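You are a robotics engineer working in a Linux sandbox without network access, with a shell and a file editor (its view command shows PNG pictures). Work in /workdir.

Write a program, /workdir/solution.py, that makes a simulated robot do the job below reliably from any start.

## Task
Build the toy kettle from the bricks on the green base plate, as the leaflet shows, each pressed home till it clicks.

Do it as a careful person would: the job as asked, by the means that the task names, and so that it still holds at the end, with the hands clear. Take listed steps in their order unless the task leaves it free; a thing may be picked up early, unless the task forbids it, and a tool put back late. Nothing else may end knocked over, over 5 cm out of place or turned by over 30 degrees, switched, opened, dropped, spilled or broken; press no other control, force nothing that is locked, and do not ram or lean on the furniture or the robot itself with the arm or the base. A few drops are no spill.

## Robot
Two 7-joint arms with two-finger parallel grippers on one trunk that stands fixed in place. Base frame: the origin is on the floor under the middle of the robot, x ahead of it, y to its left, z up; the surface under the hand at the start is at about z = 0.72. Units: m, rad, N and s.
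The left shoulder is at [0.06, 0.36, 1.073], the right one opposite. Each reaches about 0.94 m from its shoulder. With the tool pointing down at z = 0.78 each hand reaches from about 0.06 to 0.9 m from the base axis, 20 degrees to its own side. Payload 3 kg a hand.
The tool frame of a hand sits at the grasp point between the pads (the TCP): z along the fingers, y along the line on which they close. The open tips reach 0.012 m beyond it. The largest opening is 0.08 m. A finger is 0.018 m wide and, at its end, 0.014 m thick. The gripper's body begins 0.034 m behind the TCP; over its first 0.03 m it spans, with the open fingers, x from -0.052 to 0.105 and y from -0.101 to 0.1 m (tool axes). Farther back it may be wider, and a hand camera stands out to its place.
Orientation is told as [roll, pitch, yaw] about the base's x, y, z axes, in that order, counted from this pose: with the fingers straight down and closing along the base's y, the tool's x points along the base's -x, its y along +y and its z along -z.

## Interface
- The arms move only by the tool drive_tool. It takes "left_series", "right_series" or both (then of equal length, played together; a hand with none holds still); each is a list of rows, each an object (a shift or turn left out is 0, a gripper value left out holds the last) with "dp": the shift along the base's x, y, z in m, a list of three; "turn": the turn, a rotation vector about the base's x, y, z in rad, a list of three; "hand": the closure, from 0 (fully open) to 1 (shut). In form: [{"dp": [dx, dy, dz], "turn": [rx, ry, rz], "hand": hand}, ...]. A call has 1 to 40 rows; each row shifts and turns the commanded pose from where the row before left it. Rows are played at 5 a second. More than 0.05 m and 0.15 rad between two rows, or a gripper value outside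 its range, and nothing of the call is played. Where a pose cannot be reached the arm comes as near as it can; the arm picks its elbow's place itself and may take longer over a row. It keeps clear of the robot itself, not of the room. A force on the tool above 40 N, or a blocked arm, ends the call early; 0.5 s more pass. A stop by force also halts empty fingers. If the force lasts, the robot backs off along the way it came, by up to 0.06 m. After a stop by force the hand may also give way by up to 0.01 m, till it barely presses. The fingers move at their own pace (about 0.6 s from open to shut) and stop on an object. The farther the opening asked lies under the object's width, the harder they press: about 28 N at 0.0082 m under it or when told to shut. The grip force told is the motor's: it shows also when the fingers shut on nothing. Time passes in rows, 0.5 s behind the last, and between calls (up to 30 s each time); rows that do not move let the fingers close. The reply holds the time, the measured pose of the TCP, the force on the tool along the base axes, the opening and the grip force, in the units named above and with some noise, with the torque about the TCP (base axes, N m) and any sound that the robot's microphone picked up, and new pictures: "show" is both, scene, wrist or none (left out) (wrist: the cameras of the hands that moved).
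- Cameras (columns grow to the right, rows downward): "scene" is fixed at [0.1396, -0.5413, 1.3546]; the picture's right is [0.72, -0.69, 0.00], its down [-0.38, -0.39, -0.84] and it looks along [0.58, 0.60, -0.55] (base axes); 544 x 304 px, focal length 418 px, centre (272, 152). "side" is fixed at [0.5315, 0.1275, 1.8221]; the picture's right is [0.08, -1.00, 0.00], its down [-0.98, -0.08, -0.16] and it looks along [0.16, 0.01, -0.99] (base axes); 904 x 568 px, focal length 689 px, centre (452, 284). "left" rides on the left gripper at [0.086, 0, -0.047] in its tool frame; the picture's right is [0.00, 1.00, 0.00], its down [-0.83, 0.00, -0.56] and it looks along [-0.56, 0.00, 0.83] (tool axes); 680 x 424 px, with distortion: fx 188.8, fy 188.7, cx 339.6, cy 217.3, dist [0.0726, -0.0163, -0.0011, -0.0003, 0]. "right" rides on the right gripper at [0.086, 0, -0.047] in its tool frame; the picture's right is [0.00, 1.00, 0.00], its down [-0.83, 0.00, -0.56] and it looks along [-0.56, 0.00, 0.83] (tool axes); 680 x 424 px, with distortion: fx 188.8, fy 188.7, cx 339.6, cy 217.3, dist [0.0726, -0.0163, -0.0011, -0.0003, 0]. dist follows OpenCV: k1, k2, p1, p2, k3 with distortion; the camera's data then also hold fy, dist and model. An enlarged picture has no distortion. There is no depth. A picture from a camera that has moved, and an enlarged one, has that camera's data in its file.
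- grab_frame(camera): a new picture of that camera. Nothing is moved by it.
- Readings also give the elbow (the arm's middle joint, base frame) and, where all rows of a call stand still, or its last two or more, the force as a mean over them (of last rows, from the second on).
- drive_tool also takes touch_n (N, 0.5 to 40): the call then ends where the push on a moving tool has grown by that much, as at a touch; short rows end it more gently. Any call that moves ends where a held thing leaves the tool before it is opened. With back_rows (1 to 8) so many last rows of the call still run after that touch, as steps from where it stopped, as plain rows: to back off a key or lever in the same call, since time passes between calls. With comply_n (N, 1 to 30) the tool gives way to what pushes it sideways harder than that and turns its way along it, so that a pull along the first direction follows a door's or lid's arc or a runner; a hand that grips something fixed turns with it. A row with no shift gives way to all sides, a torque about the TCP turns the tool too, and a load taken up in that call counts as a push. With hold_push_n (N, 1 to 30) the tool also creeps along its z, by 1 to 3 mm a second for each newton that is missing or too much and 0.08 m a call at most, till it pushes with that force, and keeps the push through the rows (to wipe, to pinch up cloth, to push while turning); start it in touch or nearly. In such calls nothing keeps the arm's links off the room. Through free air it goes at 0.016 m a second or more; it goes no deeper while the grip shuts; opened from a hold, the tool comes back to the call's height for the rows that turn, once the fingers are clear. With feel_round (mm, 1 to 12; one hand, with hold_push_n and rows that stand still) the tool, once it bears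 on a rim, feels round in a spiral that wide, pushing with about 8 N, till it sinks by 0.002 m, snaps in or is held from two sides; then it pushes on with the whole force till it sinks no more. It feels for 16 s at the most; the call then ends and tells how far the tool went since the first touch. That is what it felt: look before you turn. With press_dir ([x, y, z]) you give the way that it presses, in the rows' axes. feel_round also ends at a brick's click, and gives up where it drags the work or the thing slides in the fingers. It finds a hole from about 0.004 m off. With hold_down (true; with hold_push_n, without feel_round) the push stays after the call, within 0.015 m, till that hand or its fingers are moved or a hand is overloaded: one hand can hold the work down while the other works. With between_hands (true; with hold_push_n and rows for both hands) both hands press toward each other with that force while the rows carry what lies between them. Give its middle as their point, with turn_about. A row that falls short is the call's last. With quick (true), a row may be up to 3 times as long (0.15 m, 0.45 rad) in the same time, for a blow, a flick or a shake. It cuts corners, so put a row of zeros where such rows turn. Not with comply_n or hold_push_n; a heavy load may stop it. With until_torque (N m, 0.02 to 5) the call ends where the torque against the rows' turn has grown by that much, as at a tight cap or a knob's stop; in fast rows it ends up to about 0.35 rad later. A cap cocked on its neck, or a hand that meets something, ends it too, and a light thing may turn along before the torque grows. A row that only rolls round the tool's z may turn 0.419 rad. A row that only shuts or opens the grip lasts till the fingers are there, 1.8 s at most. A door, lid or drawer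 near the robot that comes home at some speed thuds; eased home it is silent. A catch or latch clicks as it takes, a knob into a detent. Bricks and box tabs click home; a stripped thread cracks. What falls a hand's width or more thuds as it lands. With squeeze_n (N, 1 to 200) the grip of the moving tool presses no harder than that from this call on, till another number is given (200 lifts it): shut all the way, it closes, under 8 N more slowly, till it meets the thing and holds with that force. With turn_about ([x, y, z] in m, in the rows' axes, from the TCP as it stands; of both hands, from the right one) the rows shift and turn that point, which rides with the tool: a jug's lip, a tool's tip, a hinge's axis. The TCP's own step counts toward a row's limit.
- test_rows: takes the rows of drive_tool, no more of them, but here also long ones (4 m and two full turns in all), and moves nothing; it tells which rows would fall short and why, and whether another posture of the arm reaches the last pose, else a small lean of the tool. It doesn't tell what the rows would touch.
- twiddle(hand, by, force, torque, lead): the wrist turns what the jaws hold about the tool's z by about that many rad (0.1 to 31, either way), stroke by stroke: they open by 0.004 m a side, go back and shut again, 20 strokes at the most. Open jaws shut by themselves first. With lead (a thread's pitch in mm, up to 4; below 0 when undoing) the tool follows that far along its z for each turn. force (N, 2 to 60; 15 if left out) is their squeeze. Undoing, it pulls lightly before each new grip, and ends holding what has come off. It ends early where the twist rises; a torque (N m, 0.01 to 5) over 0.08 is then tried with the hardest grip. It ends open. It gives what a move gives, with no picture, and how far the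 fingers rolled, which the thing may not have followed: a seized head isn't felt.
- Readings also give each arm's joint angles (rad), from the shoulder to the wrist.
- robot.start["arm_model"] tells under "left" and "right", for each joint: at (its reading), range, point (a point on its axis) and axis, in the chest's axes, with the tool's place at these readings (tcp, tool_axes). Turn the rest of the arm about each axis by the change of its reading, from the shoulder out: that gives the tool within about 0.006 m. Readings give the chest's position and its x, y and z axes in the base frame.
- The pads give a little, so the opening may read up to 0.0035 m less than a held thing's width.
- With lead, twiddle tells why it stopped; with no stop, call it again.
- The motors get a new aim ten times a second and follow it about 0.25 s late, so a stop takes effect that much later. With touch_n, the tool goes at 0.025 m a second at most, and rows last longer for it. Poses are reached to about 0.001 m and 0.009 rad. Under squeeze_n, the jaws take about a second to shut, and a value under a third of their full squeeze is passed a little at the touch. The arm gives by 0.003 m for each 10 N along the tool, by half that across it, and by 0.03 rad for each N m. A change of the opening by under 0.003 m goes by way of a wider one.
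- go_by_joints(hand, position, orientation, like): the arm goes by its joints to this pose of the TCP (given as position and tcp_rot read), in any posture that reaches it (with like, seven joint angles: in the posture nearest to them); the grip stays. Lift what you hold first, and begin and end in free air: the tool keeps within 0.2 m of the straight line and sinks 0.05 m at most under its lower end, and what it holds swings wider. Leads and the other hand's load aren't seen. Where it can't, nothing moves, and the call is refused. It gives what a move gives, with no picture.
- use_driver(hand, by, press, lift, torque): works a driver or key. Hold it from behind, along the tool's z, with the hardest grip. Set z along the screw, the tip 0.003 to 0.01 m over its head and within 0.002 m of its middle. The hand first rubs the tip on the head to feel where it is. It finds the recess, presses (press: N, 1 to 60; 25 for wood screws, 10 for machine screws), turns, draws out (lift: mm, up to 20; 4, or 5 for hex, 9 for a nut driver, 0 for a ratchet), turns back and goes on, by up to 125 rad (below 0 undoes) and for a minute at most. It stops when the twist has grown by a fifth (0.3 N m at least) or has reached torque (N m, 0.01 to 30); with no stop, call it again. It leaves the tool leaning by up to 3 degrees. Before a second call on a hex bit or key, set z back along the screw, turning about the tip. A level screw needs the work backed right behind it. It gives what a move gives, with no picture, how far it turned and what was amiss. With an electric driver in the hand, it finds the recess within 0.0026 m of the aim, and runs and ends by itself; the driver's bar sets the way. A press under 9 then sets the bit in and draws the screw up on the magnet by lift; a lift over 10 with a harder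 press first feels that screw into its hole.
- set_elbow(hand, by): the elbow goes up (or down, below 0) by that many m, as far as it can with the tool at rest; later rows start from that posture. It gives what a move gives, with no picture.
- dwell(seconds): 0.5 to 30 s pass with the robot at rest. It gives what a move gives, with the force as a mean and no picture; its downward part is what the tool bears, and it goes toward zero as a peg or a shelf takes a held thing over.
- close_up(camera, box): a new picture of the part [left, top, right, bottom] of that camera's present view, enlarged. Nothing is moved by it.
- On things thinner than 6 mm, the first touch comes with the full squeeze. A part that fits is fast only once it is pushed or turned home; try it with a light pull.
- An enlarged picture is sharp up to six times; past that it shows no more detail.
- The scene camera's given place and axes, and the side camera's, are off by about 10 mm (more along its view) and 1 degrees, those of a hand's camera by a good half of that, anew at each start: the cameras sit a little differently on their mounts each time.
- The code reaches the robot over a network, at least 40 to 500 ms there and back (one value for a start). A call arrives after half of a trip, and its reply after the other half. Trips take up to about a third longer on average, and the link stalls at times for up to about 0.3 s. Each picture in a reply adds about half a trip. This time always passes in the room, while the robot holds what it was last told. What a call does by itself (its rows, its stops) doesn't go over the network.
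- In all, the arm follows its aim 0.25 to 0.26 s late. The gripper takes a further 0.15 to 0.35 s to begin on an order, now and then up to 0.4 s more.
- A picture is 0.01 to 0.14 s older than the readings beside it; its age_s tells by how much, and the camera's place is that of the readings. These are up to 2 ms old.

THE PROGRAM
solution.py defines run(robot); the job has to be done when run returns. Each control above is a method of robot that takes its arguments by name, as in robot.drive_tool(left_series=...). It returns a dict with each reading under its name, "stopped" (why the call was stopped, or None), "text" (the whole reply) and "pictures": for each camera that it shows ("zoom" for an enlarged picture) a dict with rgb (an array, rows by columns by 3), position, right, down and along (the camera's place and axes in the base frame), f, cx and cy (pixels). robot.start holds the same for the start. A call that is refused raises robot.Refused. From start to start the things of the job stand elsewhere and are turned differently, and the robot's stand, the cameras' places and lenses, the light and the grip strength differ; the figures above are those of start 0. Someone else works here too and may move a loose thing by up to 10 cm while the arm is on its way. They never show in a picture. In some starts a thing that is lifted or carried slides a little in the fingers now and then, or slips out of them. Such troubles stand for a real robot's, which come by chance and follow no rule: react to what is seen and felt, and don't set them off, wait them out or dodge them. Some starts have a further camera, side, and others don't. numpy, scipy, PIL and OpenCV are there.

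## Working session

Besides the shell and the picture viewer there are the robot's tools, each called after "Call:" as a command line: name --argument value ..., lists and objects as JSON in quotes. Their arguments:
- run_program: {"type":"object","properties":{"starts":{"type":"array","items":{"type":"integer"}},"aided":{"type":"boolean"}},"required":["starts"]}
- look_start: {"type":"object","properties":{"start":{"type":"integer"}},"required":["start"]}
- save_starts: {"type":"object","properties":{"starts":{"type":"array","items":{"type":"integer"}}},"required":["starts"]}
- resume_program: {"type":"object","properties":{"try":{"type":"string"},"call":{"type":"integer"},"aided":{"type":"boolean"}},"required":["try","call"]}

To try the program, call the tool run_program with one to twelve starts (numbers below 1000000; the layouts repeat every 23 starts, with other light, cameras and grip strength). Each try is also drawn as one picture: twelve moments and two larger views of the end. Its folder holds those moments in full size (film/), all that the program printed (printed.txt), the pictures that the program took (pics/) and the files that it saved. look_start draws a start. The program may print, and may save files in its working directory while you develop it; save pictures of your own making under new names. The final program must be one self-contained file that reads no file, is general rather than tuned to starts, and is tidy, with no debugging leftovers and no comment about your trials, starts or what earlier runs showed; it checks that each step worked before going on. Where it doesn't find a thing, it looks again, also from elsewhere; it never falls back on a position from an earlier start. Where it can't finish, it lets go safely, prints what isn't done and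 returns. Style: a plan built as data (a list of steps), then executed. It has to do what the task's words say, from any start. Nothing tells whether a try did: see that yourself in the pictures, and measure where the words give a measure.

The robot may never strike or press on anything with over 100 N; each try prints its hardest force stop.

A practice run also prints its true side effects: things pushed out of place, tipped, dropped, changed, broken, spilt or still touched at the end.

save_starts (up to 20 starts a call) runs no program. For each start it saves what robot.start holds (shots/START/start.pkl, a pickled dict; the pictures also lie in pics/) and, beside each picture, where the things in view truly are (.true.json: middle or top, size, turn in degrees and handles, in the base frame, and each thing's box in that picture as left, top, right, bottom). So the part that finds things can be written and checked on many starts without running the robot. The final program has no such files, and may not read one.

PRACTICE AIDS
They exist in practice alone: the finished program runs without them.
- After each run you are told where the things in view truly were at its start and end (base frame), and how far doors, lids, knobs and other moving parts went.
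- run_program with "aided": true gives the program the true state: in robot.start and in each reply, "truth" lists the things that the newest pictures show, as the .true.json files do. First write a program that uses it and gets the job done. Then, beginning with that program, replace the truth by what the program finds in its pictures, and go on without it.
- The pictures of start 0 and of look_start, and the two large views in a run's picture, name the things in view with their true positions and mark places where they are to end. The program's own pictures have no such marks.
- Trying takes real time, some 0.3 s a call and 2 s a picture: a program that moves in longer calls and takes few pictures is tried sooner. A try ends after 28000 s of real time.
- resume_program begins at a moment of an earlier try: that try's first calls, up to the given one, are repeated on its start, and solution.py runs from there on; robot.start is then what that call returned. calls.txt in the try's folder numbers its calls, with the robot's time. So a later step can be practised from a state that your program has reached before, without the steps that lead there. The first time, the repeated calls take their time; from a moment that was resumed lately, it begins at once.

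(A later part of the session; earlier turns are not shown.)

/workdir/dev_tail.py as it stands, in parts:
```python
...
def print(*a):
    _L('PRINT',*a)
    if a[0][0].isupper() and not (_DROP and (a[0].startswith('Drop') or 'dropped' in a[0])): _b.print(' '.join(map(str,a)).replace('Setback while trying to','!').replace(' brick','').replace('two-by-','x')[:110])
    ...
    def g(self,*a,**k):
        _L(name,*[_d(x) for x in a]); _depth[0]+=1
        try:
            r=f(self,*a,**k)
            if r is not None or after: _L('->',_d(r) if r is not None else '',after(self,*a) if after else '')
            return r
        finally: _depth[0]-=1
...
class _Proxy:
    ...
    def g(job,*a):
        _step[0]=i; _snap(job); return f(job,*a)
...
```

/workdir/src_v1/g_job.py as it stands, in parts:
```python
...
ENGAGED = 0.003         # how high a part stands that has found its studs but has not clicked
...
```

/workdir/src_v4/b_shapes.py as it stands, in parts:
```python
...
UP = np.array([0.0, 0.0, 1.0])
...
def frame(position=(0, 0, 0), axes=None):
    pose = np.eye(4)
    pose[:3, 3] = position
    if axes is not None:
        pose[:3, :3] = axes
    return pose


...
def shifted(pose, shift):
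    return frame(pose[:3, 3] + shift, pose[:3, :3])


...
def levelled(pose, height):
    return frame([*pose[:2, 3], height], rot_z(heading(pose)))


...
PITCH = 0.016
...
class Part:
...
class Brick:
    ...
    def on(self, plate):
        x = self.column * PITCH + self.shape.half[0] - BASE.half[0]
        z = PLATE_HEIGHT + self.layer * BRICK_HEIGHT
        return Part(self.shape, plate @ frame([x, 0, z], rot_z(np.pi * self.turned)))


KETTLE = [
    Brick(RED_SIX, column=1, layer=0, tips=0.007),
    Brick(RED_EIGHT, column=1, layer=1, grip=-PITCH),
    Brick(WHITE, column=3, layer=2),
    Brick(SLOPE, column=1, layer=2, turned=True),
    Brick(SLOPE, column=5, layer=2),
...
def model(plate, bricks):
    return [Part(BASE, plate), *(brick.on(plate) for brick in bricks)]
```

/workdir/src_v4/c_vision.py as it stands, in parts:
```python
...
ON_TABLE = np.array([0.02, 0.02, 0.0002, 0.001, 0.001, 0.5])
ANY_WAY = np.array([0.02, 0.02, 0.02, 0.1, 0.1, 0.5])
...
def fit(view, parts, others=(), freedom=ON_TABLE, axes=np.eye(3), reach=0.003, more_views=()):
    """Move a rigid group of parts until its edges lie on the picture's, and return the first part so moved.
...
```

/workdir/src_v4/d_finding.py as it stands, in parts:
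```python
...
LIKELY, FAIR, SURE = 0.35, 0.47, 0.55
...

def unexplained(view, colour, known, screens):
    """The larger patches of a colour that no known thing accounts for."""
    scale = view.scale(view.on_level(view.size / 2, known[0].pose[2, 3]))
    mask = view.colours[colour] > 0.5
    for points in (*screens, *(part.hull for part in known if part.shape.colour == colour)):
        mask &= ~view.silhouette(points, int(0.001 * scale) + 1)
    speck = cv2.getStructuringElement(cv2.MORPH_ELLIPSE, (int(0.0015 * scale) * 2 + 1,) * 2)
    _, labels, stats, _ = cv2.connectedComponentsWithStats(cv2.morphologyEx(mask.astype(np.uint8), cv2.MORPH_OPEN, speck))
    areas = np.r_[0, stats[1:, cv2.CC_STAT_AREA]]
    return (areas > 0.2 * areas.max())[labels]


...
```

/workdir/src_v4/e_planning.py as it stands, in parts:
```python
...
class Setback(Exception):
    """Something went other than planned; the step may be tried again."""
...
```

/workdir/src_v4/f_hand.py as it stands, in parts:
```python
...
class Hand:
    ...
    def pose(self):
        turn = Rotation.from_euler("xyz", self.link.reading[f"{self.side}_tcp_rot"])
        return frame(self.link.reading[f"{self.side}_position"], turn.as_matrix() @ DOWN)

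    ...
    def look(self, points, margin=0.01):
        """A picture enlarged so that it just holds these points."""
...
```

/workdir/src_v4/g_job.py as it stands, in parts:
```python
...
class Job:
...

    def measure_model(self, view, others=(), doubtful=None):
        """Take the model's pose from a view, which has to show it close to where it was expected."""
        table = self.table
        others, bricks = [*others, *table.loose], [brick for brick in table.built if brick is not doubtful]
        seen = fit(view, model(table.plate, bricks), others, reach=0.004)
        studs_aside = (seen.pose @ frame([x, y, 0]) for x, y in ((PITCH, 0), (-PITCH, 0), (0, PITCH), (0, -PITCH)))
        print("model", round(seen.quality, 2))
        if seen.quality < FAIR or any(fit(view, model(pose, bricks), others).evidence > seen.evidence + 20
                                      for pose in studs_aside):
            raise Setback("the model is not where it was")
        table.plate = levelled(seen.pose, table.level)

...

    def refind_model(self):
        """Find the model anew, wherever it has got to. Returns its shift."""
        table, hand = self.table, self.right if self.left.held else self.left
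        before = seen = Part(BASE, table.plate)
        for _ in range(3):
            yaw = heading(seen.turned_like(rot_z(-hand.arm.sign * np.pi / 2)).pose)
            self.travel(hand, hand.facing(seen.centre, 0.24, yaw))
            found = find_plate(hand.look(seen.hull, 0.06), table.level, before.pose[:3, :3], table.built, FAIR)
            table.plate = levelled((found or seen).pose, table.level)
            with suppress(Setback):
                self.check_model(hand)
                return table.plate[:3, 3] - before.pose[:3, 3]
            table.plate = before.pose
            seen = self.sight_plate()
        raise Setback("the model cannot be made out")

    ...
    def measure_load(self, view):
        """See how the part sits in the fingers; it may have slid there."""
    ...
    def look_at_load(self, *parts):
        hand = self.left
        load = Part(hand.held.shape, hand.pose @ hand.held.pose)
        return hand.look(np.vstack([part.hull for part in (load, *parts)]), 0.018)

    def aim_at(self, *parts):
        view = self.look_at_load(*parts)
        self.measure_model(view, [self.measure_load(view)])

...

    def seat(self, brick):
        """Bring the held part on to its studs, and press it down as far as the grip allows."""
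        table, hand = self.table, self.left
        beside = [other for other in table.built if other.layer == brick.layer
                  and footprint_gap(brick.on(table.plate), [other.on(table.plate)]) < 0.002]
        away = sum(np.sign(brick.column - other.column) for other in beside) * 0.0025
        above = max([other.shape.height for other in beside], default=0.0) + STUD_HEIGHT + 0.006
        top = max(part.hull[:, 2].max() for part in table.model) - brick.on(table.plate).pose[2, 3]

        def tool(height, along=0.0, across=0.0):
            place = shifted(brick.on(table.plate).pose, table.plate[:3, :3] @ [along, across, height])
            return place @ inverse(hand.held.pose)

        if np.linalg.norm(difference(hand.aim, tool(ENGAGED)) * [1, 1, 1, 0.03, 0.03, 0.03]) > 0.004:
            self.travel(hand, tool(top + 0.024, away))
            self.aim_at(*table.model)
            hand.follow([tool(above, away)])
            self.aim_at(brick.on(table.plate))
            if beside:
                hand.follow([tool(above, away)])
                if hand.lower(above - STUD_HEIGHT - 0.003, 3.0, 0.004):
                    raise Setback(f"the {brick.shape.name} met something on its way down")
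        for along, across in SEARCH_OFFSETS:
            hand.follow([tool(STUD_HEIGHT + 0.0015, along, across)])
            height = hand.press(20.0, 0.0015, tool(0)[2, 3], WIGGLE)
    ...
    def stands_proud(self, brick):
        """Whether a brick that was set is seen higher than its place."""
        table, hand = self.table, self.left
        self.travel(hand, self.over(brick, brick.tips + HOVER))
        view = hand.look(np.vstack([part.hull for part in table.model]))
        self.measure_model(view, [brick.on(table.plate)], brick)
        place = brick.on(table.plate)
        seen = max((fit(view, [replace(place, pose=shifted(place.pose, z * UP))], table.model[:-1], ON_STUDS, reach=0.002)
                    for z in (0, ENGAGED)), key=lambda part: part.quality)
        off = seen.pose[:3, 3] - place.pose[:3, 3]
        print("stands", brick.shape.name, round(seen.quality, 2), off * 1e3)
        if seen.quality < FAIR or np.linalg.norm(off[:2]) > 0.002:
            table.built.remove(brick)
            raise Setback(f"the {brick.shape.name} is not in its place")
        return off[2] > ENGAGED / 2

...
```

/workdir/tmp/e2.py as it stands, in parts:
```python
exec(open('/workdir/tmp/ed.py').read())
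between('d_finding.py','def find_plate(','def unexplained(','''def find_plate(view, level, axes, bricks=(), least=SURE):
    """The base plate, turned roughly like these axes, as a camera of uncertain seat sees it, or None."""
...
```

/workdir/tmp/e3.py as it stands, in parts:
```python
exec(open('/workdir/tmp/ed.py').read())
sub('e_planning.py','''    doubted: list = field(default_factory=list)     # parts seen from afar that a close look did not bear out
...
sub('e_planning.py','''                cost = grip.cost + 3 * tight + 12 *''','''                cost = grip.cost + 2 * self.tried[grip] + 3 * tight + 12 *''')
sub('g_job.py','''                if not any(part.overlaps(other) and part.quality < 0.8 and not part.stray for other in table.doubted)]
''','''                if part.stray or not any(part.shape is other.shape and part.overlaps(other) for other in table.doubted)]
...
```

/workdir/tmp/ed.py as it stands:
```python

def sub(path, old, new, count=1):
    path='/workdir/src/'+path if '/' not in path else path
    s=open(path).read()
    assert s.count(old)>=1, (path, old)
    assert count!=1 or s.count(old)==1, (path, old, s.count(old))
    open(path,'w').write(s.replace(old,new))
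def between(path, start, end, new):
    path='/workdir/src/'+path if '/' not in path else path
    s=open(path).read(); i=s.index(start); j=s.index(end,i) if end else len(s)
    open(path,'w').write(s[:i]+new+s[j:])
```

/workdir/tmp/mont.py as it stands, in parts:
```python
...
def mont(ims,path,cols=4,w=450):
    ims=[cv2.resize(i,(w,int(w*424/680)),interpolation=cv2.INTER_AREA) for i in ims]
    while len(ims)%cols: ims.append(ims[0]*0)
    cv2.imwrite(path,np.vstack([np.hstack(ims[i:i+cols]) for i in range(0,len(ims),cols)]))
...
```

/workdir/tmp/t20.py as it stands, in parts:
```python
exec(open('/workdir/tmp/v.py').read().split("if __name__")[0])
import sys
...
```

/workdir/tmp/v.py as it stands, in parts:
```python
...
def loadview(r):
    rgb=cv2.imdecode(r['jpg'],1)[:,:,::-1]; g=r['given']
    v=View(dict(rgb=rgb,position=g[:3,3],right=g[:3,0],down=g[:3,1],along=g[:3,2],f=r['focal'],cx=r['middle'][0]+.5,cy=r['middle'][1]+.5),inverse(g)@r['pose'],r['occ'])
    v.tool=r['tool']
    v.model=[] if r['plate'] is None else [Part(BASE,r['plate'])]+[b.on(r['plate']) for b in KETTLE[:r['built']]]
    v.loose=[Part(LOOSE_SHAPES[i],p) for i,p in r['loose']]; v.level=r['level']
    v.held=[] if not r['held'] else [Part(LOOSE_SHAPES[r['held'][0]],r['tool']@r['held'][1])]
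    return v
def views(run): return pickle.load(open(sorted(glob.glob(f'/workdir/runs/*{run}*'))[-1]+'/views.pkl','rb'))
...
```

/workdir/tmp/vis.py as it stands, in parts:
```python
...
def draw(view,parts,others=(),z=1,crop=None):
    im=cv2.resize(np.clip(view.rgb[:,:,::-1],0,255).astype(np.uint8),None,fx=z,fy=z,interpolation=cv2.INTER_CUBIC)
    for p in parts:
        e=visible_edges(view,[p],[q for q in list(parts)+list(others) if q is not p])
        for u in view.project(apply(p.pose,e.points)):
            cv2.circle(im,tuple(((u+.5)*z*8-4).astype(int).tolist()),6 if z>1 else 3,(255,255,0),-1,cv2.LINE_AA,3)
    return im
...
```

```bash
cd /workdir; echo 84; W=200 ./L 028_start84 220 256 | grep -v "SNAP\|^#[0-9]* fit"; W=200 ./L 028_start84 322 342 | grep -v "SNAP\|^#[0-9]* fit"
```

```text
84
#220 . l 6 {'touch_n': 3.0} [756. 84.6 786.2] err [0.22 2.35 -0.36] [-0.08 0.17 0.12] F [-0.4, 0.5, -0.4] o30.9 rel [0.2 0.38 6.84] rot [-0.18 -0.07 0.12] stops so far: 2, the hardest at 40 N
#221 . l 3 [756. 86.6 784.2] err [0.43 1.86 -0.86] [-0.08 0.17 0.12] F [0.3, -0.3, 0.8] o30.9 rel [-1.8 0.55 4.84] rot [-0.18 -0.07 0.12] stops so far: 2, the hardest at 40 N
#222 . l 29 [754.9 87. 779.6] err [2.05 1.18 5.78] [-0.27 -0.71 -0.22] F [2.0, 0.4, 9.5] o30.9 rel [-2.31 -0.47 0.24] rot [0.05 -0.01 -0.22] stops so far: 2, the hardest at 40 N
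#223 . l 5 [754.6 87. 779.6] err [3.13 0.64 10.74] [-0.15 -0.81 -0.22] F [1.4, 1.1, 16.4] o30.9 rel [-2.36 -0.74 0.24] rot [0.16 0.1 -0.22] stops so far: 2, the hardest at 40 N
#224 . l 3 [754.6 87. 779.5] err [3.61 0.45 12.34] [-0.03 -0.8 -0.22] F [2.7, 1.6, 19.4] o30.9 rel [-2.39 -0.74 0.13] rot [0.16 0.22 -0.22] heard: click stops so far: 2, the hardest at 40 N
#225 . l 4 [753.3 89. 779.6] err [-1.3 2. 0.1] [0.22 -0.03 -0.22] F [0.4, 0.3, 0.2] o30.9 rel [-4.5 -1.89 0.23] rot [0.05 0.22 -0.22] stops so far: 2, the hardest at 40 N
#225 PRINT seat red sloped brick True 0.14
#226 . l 2 [753.4 89. 779.6] err [-1.2 2. 0.1] [0.22 -0.03 -0.22] F [0.5, -0.1, -0.3] o41.1 stops so far: 2, the hardest at 40 N
#227 . l 4 [754.7 88.7 834.7] err [0.1 1.7 0.2] [0.22 -0.03 -0.22] F [-0.1, 0.1, -0.5] o41.1 stops so far: 2, the hardest at 40 N
#228 . l 3 [755.1 82.5 833.9] err [-0.6 0.28 -0.53] [-0.4 -0.03 -0.21] F [-0.2, -0.2, -0.7] o41.1 stops so far: 2, the hardest at 40 N
#229 look left v64 f338
#229 measure_model [<red sloped bri [755.7 82.22 764.03] -85.1 q0.00>] <red sloped bri c5>
#229 PRINT model 0.31
#229 PRINT Setback while trying to set the red sloped brick at column 6: the model is not where it was
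#229 recover
#230 . l 2 [755.5 82.1 834.2] err [-0.2 -0.12 -0.23] [0.1 0.12 -0.21] F [0.2, -1.2, 0.3] o51.2 stops so far: 2, the hardest at 40 N
#231 . l 4 [756.5 82.3 890.6] err [0.8 0.08 1.17] [-0.01 0.11 -0.21] F [0.5, -0.5, 0.7] o51.2 stops so far: 2, the hardest at 40 N
#231 refind_model
#232 . l 4 [750.6 148.7 879.2] err [0.49 1.82 3.33] [0.03 -0.4 -0.27] F [-0.7, -0.3, 0.5] o51.2 stops so far: 2, the hardest at 40 N
#233 look left v65 f375
#234 look left v66 f546
#234 measure_model []
#234 PRINT model 0.8
#234 -> [751.88 102.76 719.23] -85.5
#234 -> [-0. 0. 0.] 
#234 build <red sloped bri c5>
#235 . l 4 [752.7 87.8 834.7] err [-0.44 0.99 0.27] [0.12 -0.1 0.14] F [-0.1, -0.6, -0.3] o51.2 stops so far: 2, the hardest at 40 N
#236 look left v67 f343
#236 measure_model [<red sloped bri [753.14 86.81 764.03] -85.5 q0.00>] <red sloped bri c5>
#236 PRINT model 0.87
#236 -> [752.1 102.67 719.23] -85.5
#236 PRINT stands red sloped brick 0.77 [-0.1 0.35 0.59]
#236 build <yellow two-by- c3>
#236 search_fallen 0
#236 search_fallen 1
#236 take left <yellow two-by- [630.44 7.84 719.23] 74.3 q0.95> <grip c0.0 [0. 0. 13.7] sw[0. -0. 0.] y180 o42>
#237 . l 6 [630.3 5. 786.5] err [-0.14 -2.84 -1.43] [-0.06 -0.22 0.12] F [0.1, -0.3, -0.3] o41.0 stops so far: 2, the hardest at 40 N
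#237 inspect left .. 0.0350
#238 look left v68 f549
#238 -> [<yellow two-by- [629.98 8.01 719.23] 74.3 q0.91>] 
#239 . l 4 [629.9 8.6 746.4] err [-0.08 0.59 -1.13] [-0.06 -0.22 0.15] F [0.4, 0.2, 0.9] o41.0 stops so far: 2, the hardest at 40 N
#240 . l 4 {'touch_n': 5.0} [629.6 8.9 732.4] err [-0.38 0.89 -0.53] [-0.21 0.3 -0.37] F [-1.0, -1.0, 1.4] o40.9 stops so far: 2, the hardest at 40 N
#241 . l 2 [629.7 8.8 732.6] err [-0.28 0.79 -0.33] [0.25 0.46 -0.37] F [0.8, -0.4, 0.8] o30.9 stops so far: 2, the hardest at 40 N
#241 seat <yellow two-by- c3>
#242 . l 19 [748.8 121.3 824.5] err [-1.98 2.01 -0.29] [-0.14 0.28 -0.15] F [-0.4, -0.5, 0.3] o30.9 rel [-2.13 -1.88 27.91] rot [-0.29 -0.11 -0.15] stops so far: 2, the hardest at 40 N
#242 aim_at <green base pla [752.1 102.67 719.23] -85.5 q0.00> <red two-by-six [750.83 118.62 725.63] -85.5 q0.00> <red two-by-eig [752.1 102.67 744.83] -85.5 q0.00> <white two-by-t [750.83 118.62 764
#243 look left v69 f299
#243 measure_model [<yellow two-by- [748.63 120.19 811.14] -85.6 q0.93>]
#243 PRINT model 0.82
#243 -> [752.14 102.82 719.23] -85.4
#243 -> rel [-1.55 -2.03 27.93] rot [-0.26 -0.11 -0.2] held [-1.11 -0.1 13.34] [-0.03 -0. 0.]
#244 . l 3 [748.8 119.2 806.6] err [-2.08 -0.68 -0.17] [0.13 -0.13 -0.2] F [0.8, -0.6, 0.1] o30.9 rel [0.49 -2.1 10.03] rot [0.14 0.11 -0.2] stops so far: 2, the hardest at 40 N
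#244 aim_at <yellow two-by- [750.86 118.77 783.23] -85.4 q0.00>
#245 look left v70 f536
#245 measure_model [<yellow two-by- [748.89 118. 793.07] -85.6 q0.95>]
#245 PRINT model 0.84
#245 -> [752.22 102.48 719.23] -85.4
#245 -> rel [0.17 -2.18 10.06] rot [0.22 0.12 -0.18] held [-1.14 -0.12 13.3] [-0.11 0. 0.01]
#246 . l 3 [750.2 119.8 801.6] err [-0.8 0.22 -0.63] [0.13 -0.21 -0.18] F [0.6, -1.0, 0.4] o30.9 rel [-0.31 -0.73 5.06] rot [0.22 0.12 -0.18] stops so far: 2, the hardest at 40 N
#247 . l 29 [753.7 120.4 800.6] err [5.46 -0.14 9.6] [-0.44 -0.28 -0.07] F [-0.9, 2.0, 16.8] o30.9 rel [-0.57 2.66 4.07] rot [-0.41 -0.17 -0.07] stops so far: 2, the hardest at 40 N
#248 . l 3 [753.7 120.4 800.6] err [5.89 -0.29 11.11] [-0.43 -0.39 -0.07] F [-0.9, -0.4, 18.7] o30.9 rel [-0.57 2.69 4.07] rot [-0.3 -0.17 -0.07] stops so far: 2, the hardest at 40 N
#249 . l 4 [758.2 120.5 800.6] err [4.5 0.1 0.] [-0.01 0.12 0.33] F [-0.9, -0.7, 1.6] o30.9 rel [-0.35 7.23 4.07] rot [-0.12 0. 0.33] stops so far: 2, the hardest at 40 N
#249 PRINT seat yellow two-by-two plate False 4.07
#250 . l 3 [754.9 120.1 804.6] err [3.9 0.52 -1.13] [-0.01 0.12 0.33] F [0.7, 0.4, 0.8] o30.9 rel [-0.21 3.91 8.07] rot [-0.12 0. 0.33] stops so far: 2, the hardest at 40 N
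#250 model_hangs <yellow two-by- c3>
#251 look left v71 f546
#251 measure_model [<yellow two-by- [754.72 118.74 791.55] -85.1 q0.96>]
#251 PRINT model 0.12
#251 PRINT Setback while trying to set the yellow two-by-two plate at column 4: the model is not where it was
#251 recover
#252 . l 5 [753.1 121.2 859.6] err [2.1 1.62 -1.13] [-0. 0.07 -0.18] F [1.1, 0.4, -0.4] o30.9 stops so far: 2, the hardest at 40 N
#252 refind_model
#253 . l 15 [660.5 390.5 940.1] err [0.5 0.5 0.87] [-0.23 -0.11 -0.] F [-0.6, -0.3, 0.4] o30.9 stops so far: 2, the hardest at 40 N
#254 . r 16 [715.9 30.7 875.6] err [-1.57 -0.03 -0.26] [0. 0. -0.03] F [0.9, 0.3, -0.9] o41.3 stops so far: 2, the hardest at 40 N
#255 look right v72 f393
#256 look right v73 f542
#256 measure_model []
#256 PRINT model 0.75
#256 -> [759.02 101.85 719.23] -85.8
#256 -> [0.01 -0. 0.] 
#256 lay left [712. 360. 719.23] 0.0
#322 look left v89 f244
#322 measure_model [<blue one-by-tw [762.36 88.48 831.3] -84.6 q0.87>]
#322 PRINT model 0.82
#322 -> [759.13 102.95 719.23] -85.0
#322 -> rel [6.78 2.11 48.11] rot [0.29 0.12 0.37] held [-0.54 -0.04 21.75] [0. 0.01 -0.]
#323 . l 4 [759.2 93.5 820.9] err [-0.83 0.47 -0.69] [-0. 0.12 -0.09] F [-0.4, -0.6, 0.7] o30.8 rel [1.96 -0.83 15.91] rot [-0.12 0.01 -0.09] stops so far: 2, the hardest at 40 N
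#323 aim_at <blue one-by-tw [759.83 94.98 783.23] -85.0 q0.00>
#324 look left v90 f501
#324 measure_model [<blue one-by-tw [758.98 92.63 799.16] -85.1 q0.88>]
#324 PRINT model 0.88
#324 -> [759.1 102.78 719.23] -85.0
#324 -> rel [1.78 -0.8 15.98] rot [-0.11 0.02 -0.05] held [-0.52 -0.05 21.69] [-0. 0.02 0.]
#325 . l 3 [759.7 93.4 821.1] err [-0.31 0.54 -0.42] [0.01 0.11 -0.05] F [0.4, -0.1, -0.2] o30.8 rel [1.92 -0.31 16.18] rot [-0.11 0.02 -0.05] stops so far: 2, the hardest at 40 N
#326 . l 3 {'touch_n': 3.0} [758.3 93.8 812.1] err [-1.71 0.94 -0.02] [-0. 0.23 -0.05] F [0.4, 0.3, -0.2] o30.8 rel [1.41 -1.71 7.18] rot [-0.23 0.02 -0.05] stops so far: 2, the hardest at 40 N
#327 . l 3 [757.7 96. 811.7] err [-2.09 0.65 1.08] [0.01 0.11 -0.05] F [0.0, 0.2, 0.1] o30.8 rel [-0.84 -2.07 6.78] rot [-0.11 0.02 -0.05] stops so far: 2, the hardest at 40 N
#328 . l 29 [759.6 96.8 808.5] err [2.54 0.42 9.12] [-0.03 -0.36 0.01] F [-0.6, 1.2, 14.1] o30.8 rel [-1.56 -0.18 3.58] rot [-0.28 0.25 0.01] stops so far: 2, the hardest at 40 N
#329 . l 4 [759.5 96.8 808.5] err [3.22 0.12 11.9] [-0.02 -0.47 0.01] F [1.3, 0.3, 17.0] o30.8 rel [-1.57 -0.23 3.58] rot [-0.17 0.25 0.01] stops so far: 2, the hardest at 40 N
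#330 . l 3 [759.5 96.8 808.5] err [3.62 -0.03 13.32] [-0.13 -0.48 0.01] F [0.5, 0.5, 19.8] o30.8 rel [-1.52 -0.23 3.58] rot [-0.17 0.13 0.01] stops so far: 2, the hardest at 40 N
#331 . l 4 [760.6 96.2 809.6] err [1.1 -0.6 1.1] [0.11 0.3 0.01] F [0.4, -1.0, -0.5] o30.8 rel [-0.83 0.77 4.68] rot [-0.28 0.13 0.01] stops so far: 2, the hardest at 40 N
#331 PRINT seat blue one-by-two brick False 3.58
#332 . l 3 [760.7 95.1 815.] err [0.91 -0.25 0.88] [0.11 0.3 0.01] F [-0.1, 1.0, -0.4] o30.8 rel [0.27 0.77 10.08] rot [-0.28 0.13 0.01] stops so far: 2, the hardest at 40 N
#332 model_hangs <blue one-by-tw c5>
#333 look left v91 f528
#333 -> True rel [0.15 0.78 10.17] rot [-0.3 0.18 0.01] held [-0.4 -0.04 21.6] [0.01 0.06 -0.01]
#334 . l 6 {'touch_n': 5.0} [759.8 95.2 808.6] err [0.01 -0.15 6.48] [-0.18 -0.36 0.01] F [0.8, 0.0, 0.6] o30.8 rel [0.11 0.13 3.77] rot [0.33 -0.17 0.01] stops so far: 2, the hardest at 40 N stopped 
#335 . l 2 [759.8 95.6 808.8] err [0. 0.4 0.2] [0. 0. 0.] F [0.4, 0.4, -0.2] o40.7 stops so far: 2, the hardest at 40 N
#336 . l 4 [761.5 96.1 863.2] err [1.7 0.9 -0.4] [0. 0. 0.] F [0.2, -0.3, 0.5] o40.7 stops so far: 2, the hardest at 40 N
#337 . l 3 [760.7 95.5 859.1] err [0.91 0.69 0.47] [0.09 0.3 0.07] F [0.7, 0.0, -0.3] o40.7 stops so far: 2, the hardest at 40 N
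#338 look left v92 f373
#338 measure_model [<blue one-by-tw [759.79 94.81 783.23] -85.0 q0.00>] <blue one-by-tw c5>
#338 PRINT model 0.85
#338 -> [755.76 105.9 719.23] -85.2
#338 PRINT stands blue one-by-two brick 0.31 [0.58 -0.26 6.49]
#338 PRINT Setback while trying to set the blue one-by-two brick at column 6: the blue one-by-two brick is not in its place
#338 recover
#338 refind_model
#339 . l 4 [751.7 154.2 876.1] err [0.07 -0.43 0.23] [0.16 0.13 -0.27] F [-0.6, -0.6, -1.1] o40.7 stops so far: 2, the hardest at 40 N
#340 look left v93 f369
#341 look left v94 f496
#341 measure_model []
#341 PRINT model 0.75
#341 -> [755.32 105.88 719.23] -85.2
#341 -> [-0. -0. 0.] 
#341 build <blue one-by-tw c5>
#342 . l 15 [680.9 299.1 969.1] err [0.9 -0.9 -0.13] [0.11 0. 0.11] F [0.1, -0.4, -0.5] o79.7 stops so far: 2, the hardest at 40 N
```

```bash
cd /workdir; cat tmp/v.py; W=200 ./L 028_start84 342 375 | grep -v "SNAP\|^#[0-9]* fit\| \. [lr] " | cut -c1-190; W=150 ./L 028_start87 255 262 | grep -v SNAP;  W=150 ./L 028_start77 137 140 | grep -v SNAP; W=150 ./L 028_start82 138 140 | grep -v SNAP; python tmp/v.py 028_start84 90 91 92 93
```

```text
import sys,pickle,cv2,numpy as np
exec(open('/workdir/tmp/vis.py').read())
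def loadview(r):
    rgb=cv2.imdecode(r['jpg'],1)[:,:,::-1]; g=r['given']
    v=View(dict(rgb=rgb,position=g[:3,3],right=g[:3,0],down=g[:3,1],along=g[:3,2],f=r['focal'],cx=r['middle'][0]+.5,cy=r['middle'][1]+.5),inverse(g)@r['pose'],r['occ'])
    v.tool=r['tool']
    v.model=[] if r['plate'] is None else [Part(BASE,r['plate'])]+[b.on(r['plate']) for b in KETTLE[:r['built']]]
    v.loose=[Part(LOOSE_SHAPES[i],p) for i,p in r['loose']]; v.level=r['level']
    v.held=[] if not r['held'] else [Part(LOOSE_SHAPES[r['held'][0]],r['tool']@r['held'][1])]
    return v
def views(run): return pickle.load(open(sorted(glob.glob(f'/workdir/runs/*{run}*'))[-1]+'/views.pkl','rb'))
if __name__=='__main__' and len(sys.argv)>2:
    V=views(sys.argv[1]); ims=[]
    for a in sys.argv[2:]:
        v=loadview(V[int(a.rstrip('r'))]); im=draw(v,[] if a[-1]=='r' else v.model+v.loose+v.held)
        cv2.putText(im,a,(5,20),0,.6,(0,0,255),2); ims.append(im)
    mont(ims,'/workdir/tmp/g.png',1 if len(ims)==1 else 2 if len(ims)<7 else 3,680 if len(ims)<5 else 560 if len(ims)<7 else 440)
#343 look left v95 f279
#343 inspect left .. 0.0300
#344 look left v96 f1148
#344 -> [] 
#347 look right v97 f274
#350 look left v98 f281
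#350 inspect left .. 0.0300
#351 look left v99 f1145
#351 -> [] 
#351 inspect left .. 0.0000
#352 look left v100 f1129
#352 -> [] 
#352 inspect left .. 0.0000
#353 look left v101 f1131
#353 -> [] 
#353 inspect left .. 0.0000
#354 look left v102 f1131
#354 -> [] 
#354 inspect left .. 0.0000
#355 look left v103 f1034
#355 -> [<yellow two-by- [712.35 358.42 719.23] 0.3 q0.90>] 
#355 inspect left .. 0.0000
#356 look left v104 f997
#356 -> [] 
#356 inspect left .. 0.0000
#357 look left v105 f997
#357 -> [<yellow two-by- [712.42 358.4 719.23] 0.3 q0.93>] 
#357 inspect left .. 0.0000
#358 look left v106 f669
#358 -> [] 
#358 inspect left .. 0.0000
#359 look left v107 f654
#359 -> [] 
#359 inspect left .. 0.0000
#360 look left v108 f659
#360 -> [] 
#363 look right v109 f270
#363 inspect right .. 0.0000
#364 look right v110 f1131
#364 -> [] 
#364 inspect right .. 0.0000
#365 look right v111 f1148
#365 -> [] 
#365 inspect right .. 0.0000
#366 look right v112 f1131
#366 -> [] 
#366 inspect right .. 0.0000
#367 look right v113 f994
#367 -> [<blue arch bric [698.98 -74.39 719.23] 112.7 q0.90>] 
#367 inspect right .. 0.0000
#368 look right v114 f937
#368 -> [] 
#368 inspect right .. 0.0000
#369 look right v115 f983
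#369 -> [] 
#369 inspect right .. 0.0000
#370 look right v116 f649
#370 -> [] 
#370 inspect right .. 0.0000
#371 look right v117 f643
#371 -> [] 
#371 inspect right .. 0.0000
#372 look right v118 f639
#372 -> [] 
#372 search_fallen 0
#372 suspect_places <<run_path>.Shape object at 0x7f3aa9877240> 0
#375 look left v119 f276
#255 . l 2 [807.2 450.4 734.6] err [0.25 0.51 -1.14] [-0.18 -0.32 -0.24] F [-0.7, 0.1, 0.4] o31.1 
#255 seat <red sloped bri c7>
#256 . l 36 [748. 69.4 830.8] err [-0.36 1.73 -2.4] [0.12 0.11 -0.08] F [-0.6, 0.0, -0.4] o31.1 rel [-0.76 0.49 51.4] rot [0.11 -0.11 -0.08]
#256 aim_at <green base pla [751.4 118.46 720.34] -93.4 q0.00> <red two-by-six [752.36 134.43 726.74] -93.4 q0.00> <red two-by-eig [751.4 118.46 745.9
#257 look left v66 f234
#257 fit red sloped q0.56 [0.55 5.56 1.59]
#257 fit red sloped q0.50 [0.25 1.22 1.43]
#257 fit red sloped q0.54 [0.02 -1.21 -0.35]
#257 fit red sloped q0.53 [-0.22 -5.03 -0.27]
#257 PRINT Setback while trying to set the red sloped brick at column 8: the red sloped brick is not as it should be in the fingers
#257 recover
#258 . l 5 [747.6 69.1 887.7] err [-0.76 1.43 -0.5] [0.11 -0.01 -0.08] F [0.1, -0.1, -0.1] o31.1 
#258 refind_model
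#259 . l 16 [661.2 391.1 940.6] err [1.2 1.1 0.26] [-0. 0.23 0.11] F [-0.4, 0.2, -0.3] o31.1 
#260 . r 15 [706.6 43.8 878.4] err [-3.51 -1.67 1.68] [0.12 0.16 0.06] F [-0.6, 0.5, 0.4] o41.1 
#261 look right v67 f412
#262 look right v68 f575
#262 measure_model []
#262 PRINT model 0.82
#262 -> [751.33 118.53 720.34] -93.4
#262 -> [-0. 0. 0.] 
#262 lay left [640. 435. 720.34] 180.0
#137 . l 2 [749.2 374.5 734.5] err [-0.06 1.08 -0.17] [-0.04 0.11 0.14] F [0.5, 0.4, 0.3] o30.8 
#137 seat <red two-by-eig c1>
#138 . l 17 [718.5 84.8 789.2] err [-1.33 -0.64 0.9] [0.03 -0.11 0.] F [0.7, -1.2, -0.2] o30.8 rel [0.28 -1.41 29.1] rot [0.11 0. 0.]
#138 aim_at <green base pla [724.16 68.98 719.27] -75.2 q0.00> <red two-by-six [720.09 84.45 725.67] -75.2 q0.00>
#139 look left v45 f246
#139 PRINT Setback while trying to set the red two-by-eight brick at column 2: the red two-by-eight brick is not as it should be in the fingers
#139 recover
#140 . l 5 [720.1 86.5 842.3] err [0.27 1.06 -1.] [0.03 -0.11 0.] F [-0.4, -0.2, -0.1] o30.8 
#140 refind_model
#138 . l 2 [745.1 438.5 734.4] err [0.09 -0.86 -0.22] [0.15 -0.06 0.06] F [0.8, -0.2, 0.3] o30.9 
#138 seat <red two-by-eig c1>
#139 . l 18 [763.2 114.5 788.3] err [0.47 -1.29 0.1] [-0.16 -0.13 0.13] F [-0.2, 0.5, -0.5] o30.9 rel [1.1 0.95 28.33] rot [0.17 -0.11 0.13]
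#139 aim_at <green base pla [757.78 101.46 719.22] -109.0 q0.00> <red two-by-six [763. 116.58 725.62] -109.0 q0.00>
#140 look left v52 f250
#140 fit red two-by q0.50 [3.81 10.94 4.77]
#140 PRINT Setback while trying to set the red two-by-eight brick at column 2: the red two-by-eight brick is not as it should be in the fingers
#140 recover
```

View /workdir/tmp/g.png

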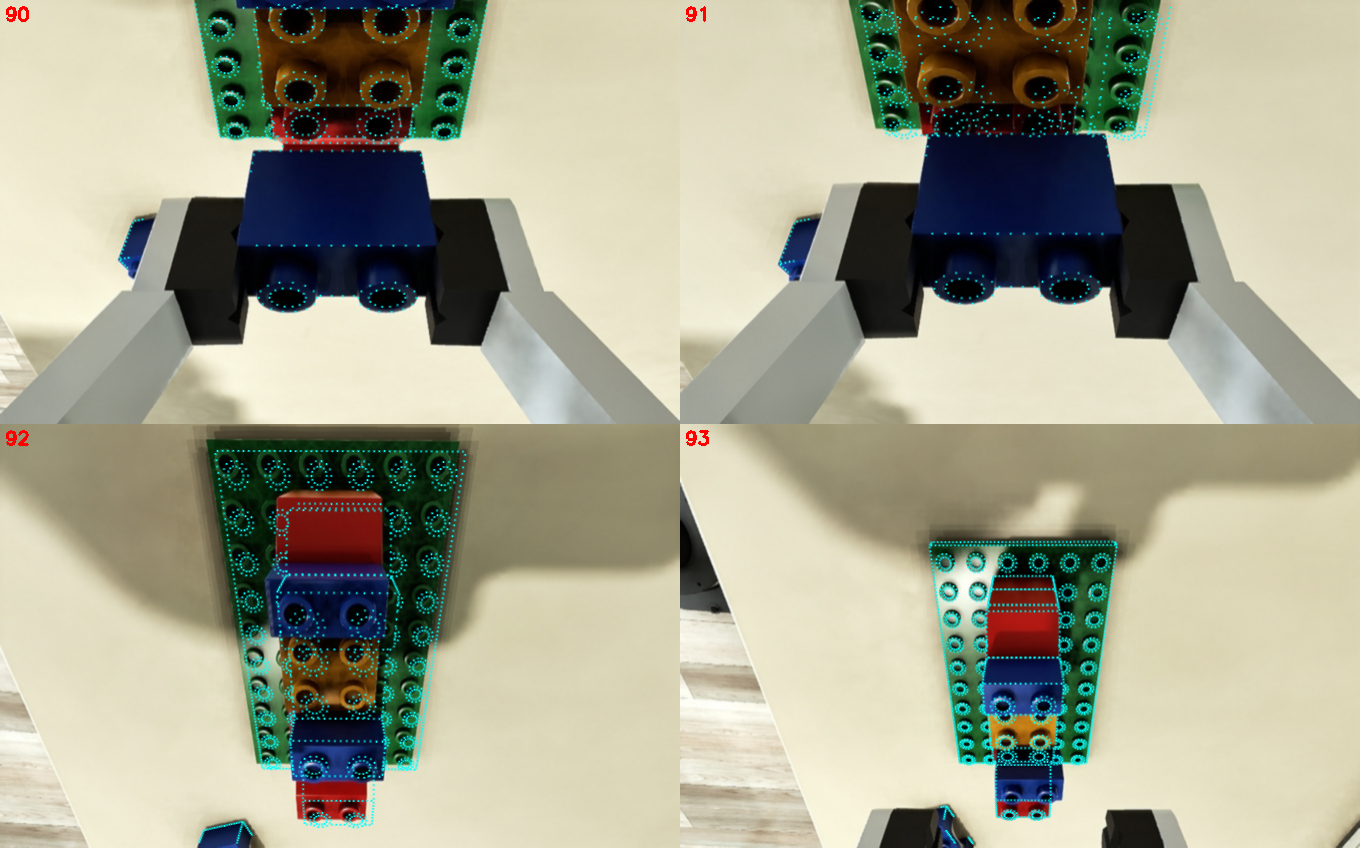

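```bash
cd /workdir; cat > tmp/vv.py <<'E'
exec(open('/workdir/tmp/v.py').read().split("if __name__")[0])
ims=[]
for a in sys.argv[1:]:
    run,i=a.split(':'); v=loadview(views(run)[int(i.rstrip('r'))]); im=draw(v,[] if a[-1]=='r' else v.model+v.loose+v.held)
    cv2.putText(im,a,(5,20),0,.6,(0,0,255),2); ims.append(im)
mont(ims,'/workdir/tmp/g.png',1 if len(ims)==1 else 2 if len(ims)<7 else 3,680 if len(ims)<5 else 560 if len(ims)<7 else 440)
E
python tmp/vv.py 028_start77:45 028_start82:52 028_start87:66 028_start76:53
```

```text
(no output)
```

View /workdir/tmp/g.png

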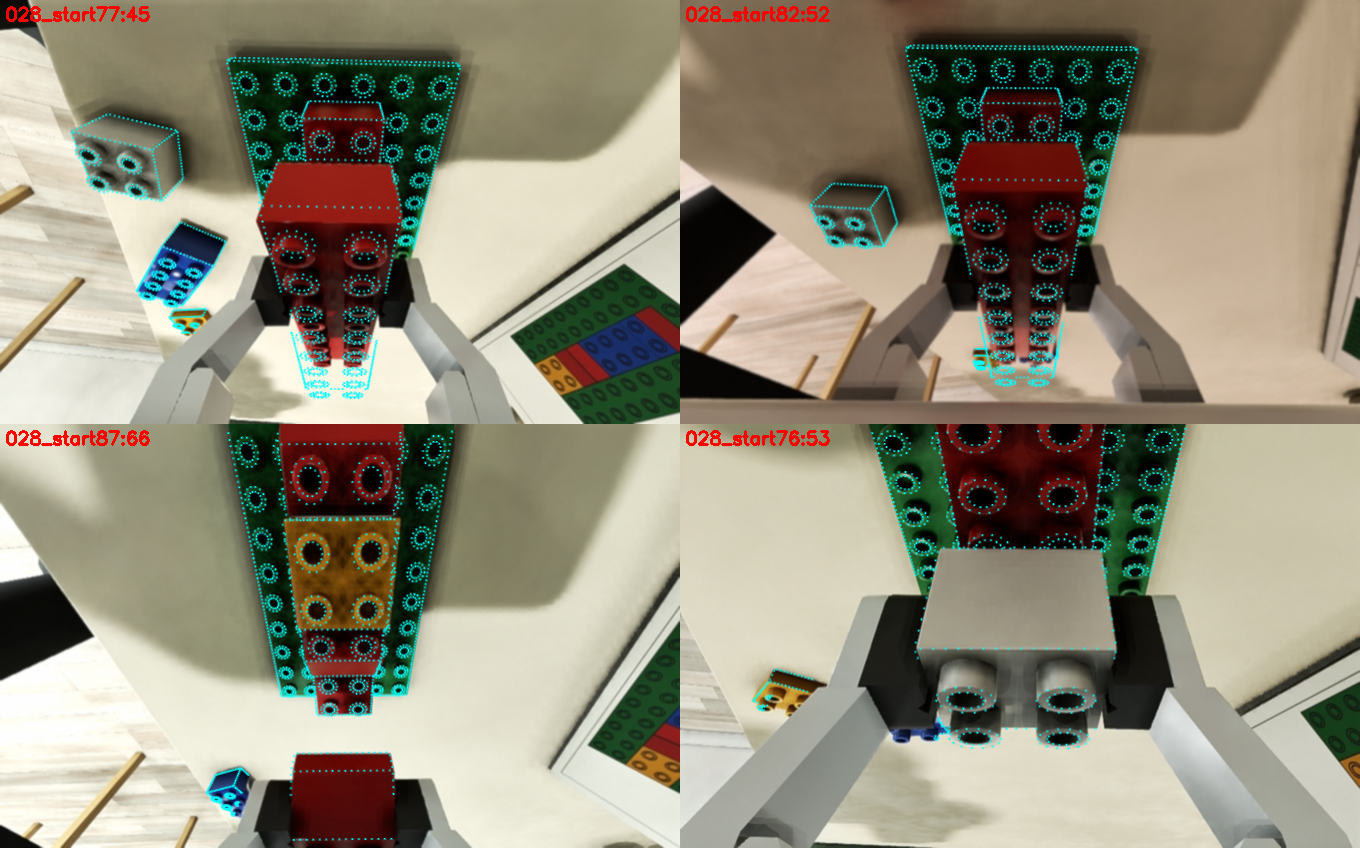

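```bash
cd /workdir; cat > tmp/e4.py <<'E'
exec(open('/workdir/tmp/ed.py').read())
sub('d_finding.py','''def unexplained(''','''def fit_model(view, plate, bricks, others, freedom=ON_TABLE):
    """The model about where it was; if it fits poorly there, it is tried some way to all sides as well."""
    fits = (fit(view, model(plate @ frame([x, y, 0]), bricks), others, freedom, reach=0.004)
            for x, y in product((0, -0.006, 0.006), repeat=2))
    first = next(fits)
    return first if first.quality > 0.68 else max([first, *fits], key=lambda part: part.evidence)


def stud_off(view, seen, bricks, others):
    """Whether a fitted model would fit still better a whole stud to some side."""
    fits = (fit(view, model(seen.pose @ frame([x, y, 0]), bricks), others)
            for x, y in ((PITCH, 0), (-PITCH, 0), (0, PITCH), (0, -PITCH)))
    return any(part.quality > seen.quality and part.evidence > seen.evidence for part in fits)


def unexplained(''')
between('g_job.py','    def measure_model(','    def refind_model(','''    def look_at_model(self, hand):
        return hand.look(np.vstack([part.hull for part in self.table.model]))

    def measure_model(self, view, others=(), doubtful=None):
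        """Take the model's pose from a view, which has to show it close to where it was expected."""
        table = self.table
        others, bricks = [*others, *table.loose], [brick for brick in table.built if brick is not doubtful]
        seen = fit_model(view, table.plate, bricks, others)
        print("model", round(seen.quality, 2))
        if seen.quality < FAIR or stud_off(view, seen, bricks, others):
            raise Setback("the model is not where it was")
        table.plate = levelled(seen.pose, table.level)

    def check_model(self, hand):
        view = self.look_at_model(hand)
        self.measure_model(view, [Part(hand.held.shape, view.tool @ hand.held.pose)] if hand.held else [])

''')
between('g_job.py','    def aim_at(','    def seat(','''    def aim_at(self, place):
        view = self.look_at_load(place)
        self.measure_model(view, [self.measure_load(view)])

    def model_hangs(self, brick):
        """After a small lift: whether the model came along. If not, the aim is taken anew."""
        table = self.table
        load, view = self.measure_load(self.look_at_load()), self.look_at_model(self.left)
        lift = load.pose[:3, 3] - brick.on(table.plate).pose[:3, 3] - ENGAGED * UP
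        seen = max((fit_model(view, shifted(table.plate, share * lift), table.built, [load], ANY_WAY)
                    for share in (0, 1)), key=lambda part: part.quality)
        if seen.quality < FAIR or brick.on(seen.pose).pose[2, 3] - brick.on(table.plate).pose[2, 3] > lift[2] / 2:
            return True
        self.measure_model(view, [load])
        return False

''')
sub('g_job.py','''            self.aim_at(*table.model)
''','''            self.measure_load(self.look_at_load())
            self.check_model(hand)
''')
sub('g_job.py','''        view = hand.look(np.vstack([part.hull for part in table.model]))
        self.measure_model(view, [brick.on(table.plate)], brick)
''','''        view = self.look_at_model(hand)
        self.measure_model(view, [brick.on(table.plate)], brick)
''')
E
python tmp/e4.py; cat > tmp/t23.py <<'E'
exec(open('/workdir/tmp/v.py').read().split("if __name__")[0])
import re
rng=np.random.default_rng(0); res=Counter()
for run in sys.argv[1:]:
    V=views(run); log=open(sorted(glob.glob(f'/workdir/runs/*{run}*'))[-1]+'/log.txt').read().split('\n'); last=None
    for l in log:
        m=re.search(r'look \w+ v(\d+)',l)
        if m: last=int(m[1])
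        if 'measure_model' in l:
            v=loadview(V[last]); n=V[last]['built']; doubt=l.rstrip().endswith('>') and ' c' in l[-6:]
            br=KETTLE[:n-doubt]; oth=v.held+v.loose+(v.model[-1:] if doubt else [])
            s=fit_model(v,v.model[0].pose,br,oth)
            if s.quality<FAIR or stud_off(v,s,br,oth): print(run,last,'ALARM',round(s.quality,2)); res['alarm']+=1; continue
            res['ok']+=1
            a=rng.uniform(0,7); d=rng.choice([0.007,0.012,0.016]); 
            if d==0.016: a=np.pi/2*rng.integers(4)
            w=fit_model(v,s.pose@frame([d*np.cos(a),d*np.sin(a),0]),br,oth); err=np.linalg.norm(w.pose[:3,3]-s.pose[:3,3])
            alarm=w.quality<FAIR or stud_off(v,w,br,oth)
            res[(d,'right' if err<0.001 else 'caught' if alarm else 'MISSED')]+=1
            if err>0.001 and not alarm: print(run,last,n,'held' if v.held else '',f'f{v.focal:.0f} missed',round(err*1e3,1),round(w.quality,2),round(s.quality,2))
print(res)
E
(python tmp/t23.py 028_start76 028_start81 028_start83 > tmp/o1.txt &  python tmp/t23.py 028_start84 028_start87 028_start82 > tmp/o2.txt; wait); cat tmp/o1.txt tmp/o2.txt
```

```text
028_start76 53 ALARM 0.87
028_start76 60 ALARM 0.9
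028_start81 51 ALARM 0.88
028_start81 58 ALARM 0.9
028_start81 70 ALARM 0.84
Counter({'ok': 114, (np.float64(0.016), 'caught'): 48, (np.float64(0.007), 'right'): 34, (np.float64(0.012), 'right'): 17, (np.float64(0.012), 'caught'): 15, 'alarm': 5})
028_start84 55 2 held f426 missed 16.1 0.9 0.9
028_start87 51 ALARM 0.88
028_start82 65 ALARM 0.8
Counter({'ok': 119, (np.float64(0.016), 'caught'): 48, (np.float64(0.007), 'right'): 34, (np.float64(0.012), 'right'): 20, (np.float64(0.012), 'caught'): 16, 'alarm': 2, (np.float64(0.007), 'MISSED'): 1})
```

```bash
cd /workdir; cat > tmp/e5.py <<'E'
exec(open('/workdir/tmp/ed.py').read())
sub('g_job.py','''        view = self.look_at_load(place)
        self.measure_model(view, [self.measure_load(view)])
''','''        """Measure the load and the model in one close view."""
        table, view = self.table, self.look_at_load(place)
        seen = fit(view, table.model, [self.measure_load(view), *table.loose])
        if seen.quality < FAIR:
            raise Setback("the model is not where it was")
        table.plate = levelled(seen.pose, table.level)
''')
E
python tmp/e5.py; for a in 76:60 81:58 81:70 87:51 82:65; do grep -B1 "look left v${a#*:} " runs/028_start${a%:*}/log.txt | head -1 | cut -c1-200; done; ls -la runs/027_start{66,67,69,71,72,74}/views.pkl; W=170 ./L 027_start67 | grep "STRAY white" | cut -c1-200 | head -4;  W=170 ./L 027_start72 | grep "STRAY white" | cut -c1-200 | head -4
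```

```text
 333.4 #188   aim_at <white two-by-t [724.22  98.15 765.  ] -77.6 q0.00>
 334.5 #168   aim_at <red two-by-six [757.59 148.45 725.48] -83.2 q0.00>
 486.0 #250   aim_at <white two-by-t [759.15 150.1  763.88] -83.8 q0.00>
 317.6 #188   aim_at <white two-by-t [747.46 133.02 765.14] -92.1 q0.00>
 346.0 #212   aim_at <white two-by-t [760.94 118.14 764.02] -109.0 q0.00>
-rw-r--r-- 1 agent agent 18987157 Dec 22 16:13 runs/027_start66/views.pkl
-rw-r--r-- 1 agent agent 69917434 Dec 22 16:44 runs/027_start67/views.pkl
-rw-r--r-- 1 agent agent 85819378 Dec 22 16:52 runs/027_start69/views.pkl
-rw-r--r-- 1 agent agent 28759418 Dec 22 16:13 runs/027_start71/views.pkl
-rw-r--r-- 1 agent agent 22907154 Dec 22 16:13 runs/027_start72/views.pkl
-rw-r--r-- 1 agent agent 49046908 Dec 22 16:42 runs/027_start74/views.pkl
#288 STRAY white two-by-two brick v110..113 9s None [('white two-by-two', [0.673, 0.081, 0.736], 93.0, 90)]
#328 STRAY white two-by-two brick v136..139 14s None [('white two-by-two', [0.673, 0.081, 0.736], 93.0, 90)]
#424 STRAY white two-by-two brick v207..210 11s None [('white two-by-two', [0.673, 0.081, 0.736], 93.0, 90)]
#464 STRAY white two-by-two brick v233..236 13s None [('white two-by-two', [0.673, 0.081, 0.736], 93.0, 90)]
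```

```bash
cd /workdir; W=170 ./L 027_start72 330 365 | grep -A1 "inspect\|look" | grep -B1 "white" | cut -c1-160 | head -12; python tmp/vv.py 027_start67:110r 027_start67:111r 027_start67:112r 027_start67:113r
```

```text
#344 look right v138 f1071
#344 -> [<white two-by-t [661.93 46.7 719.99] 15.3 q0.57>] 
--
#358 look right v144 f1070
#358 -> [<white two-by-t [661.56 46.39 719.99] 15.3 q0.58>] 
```

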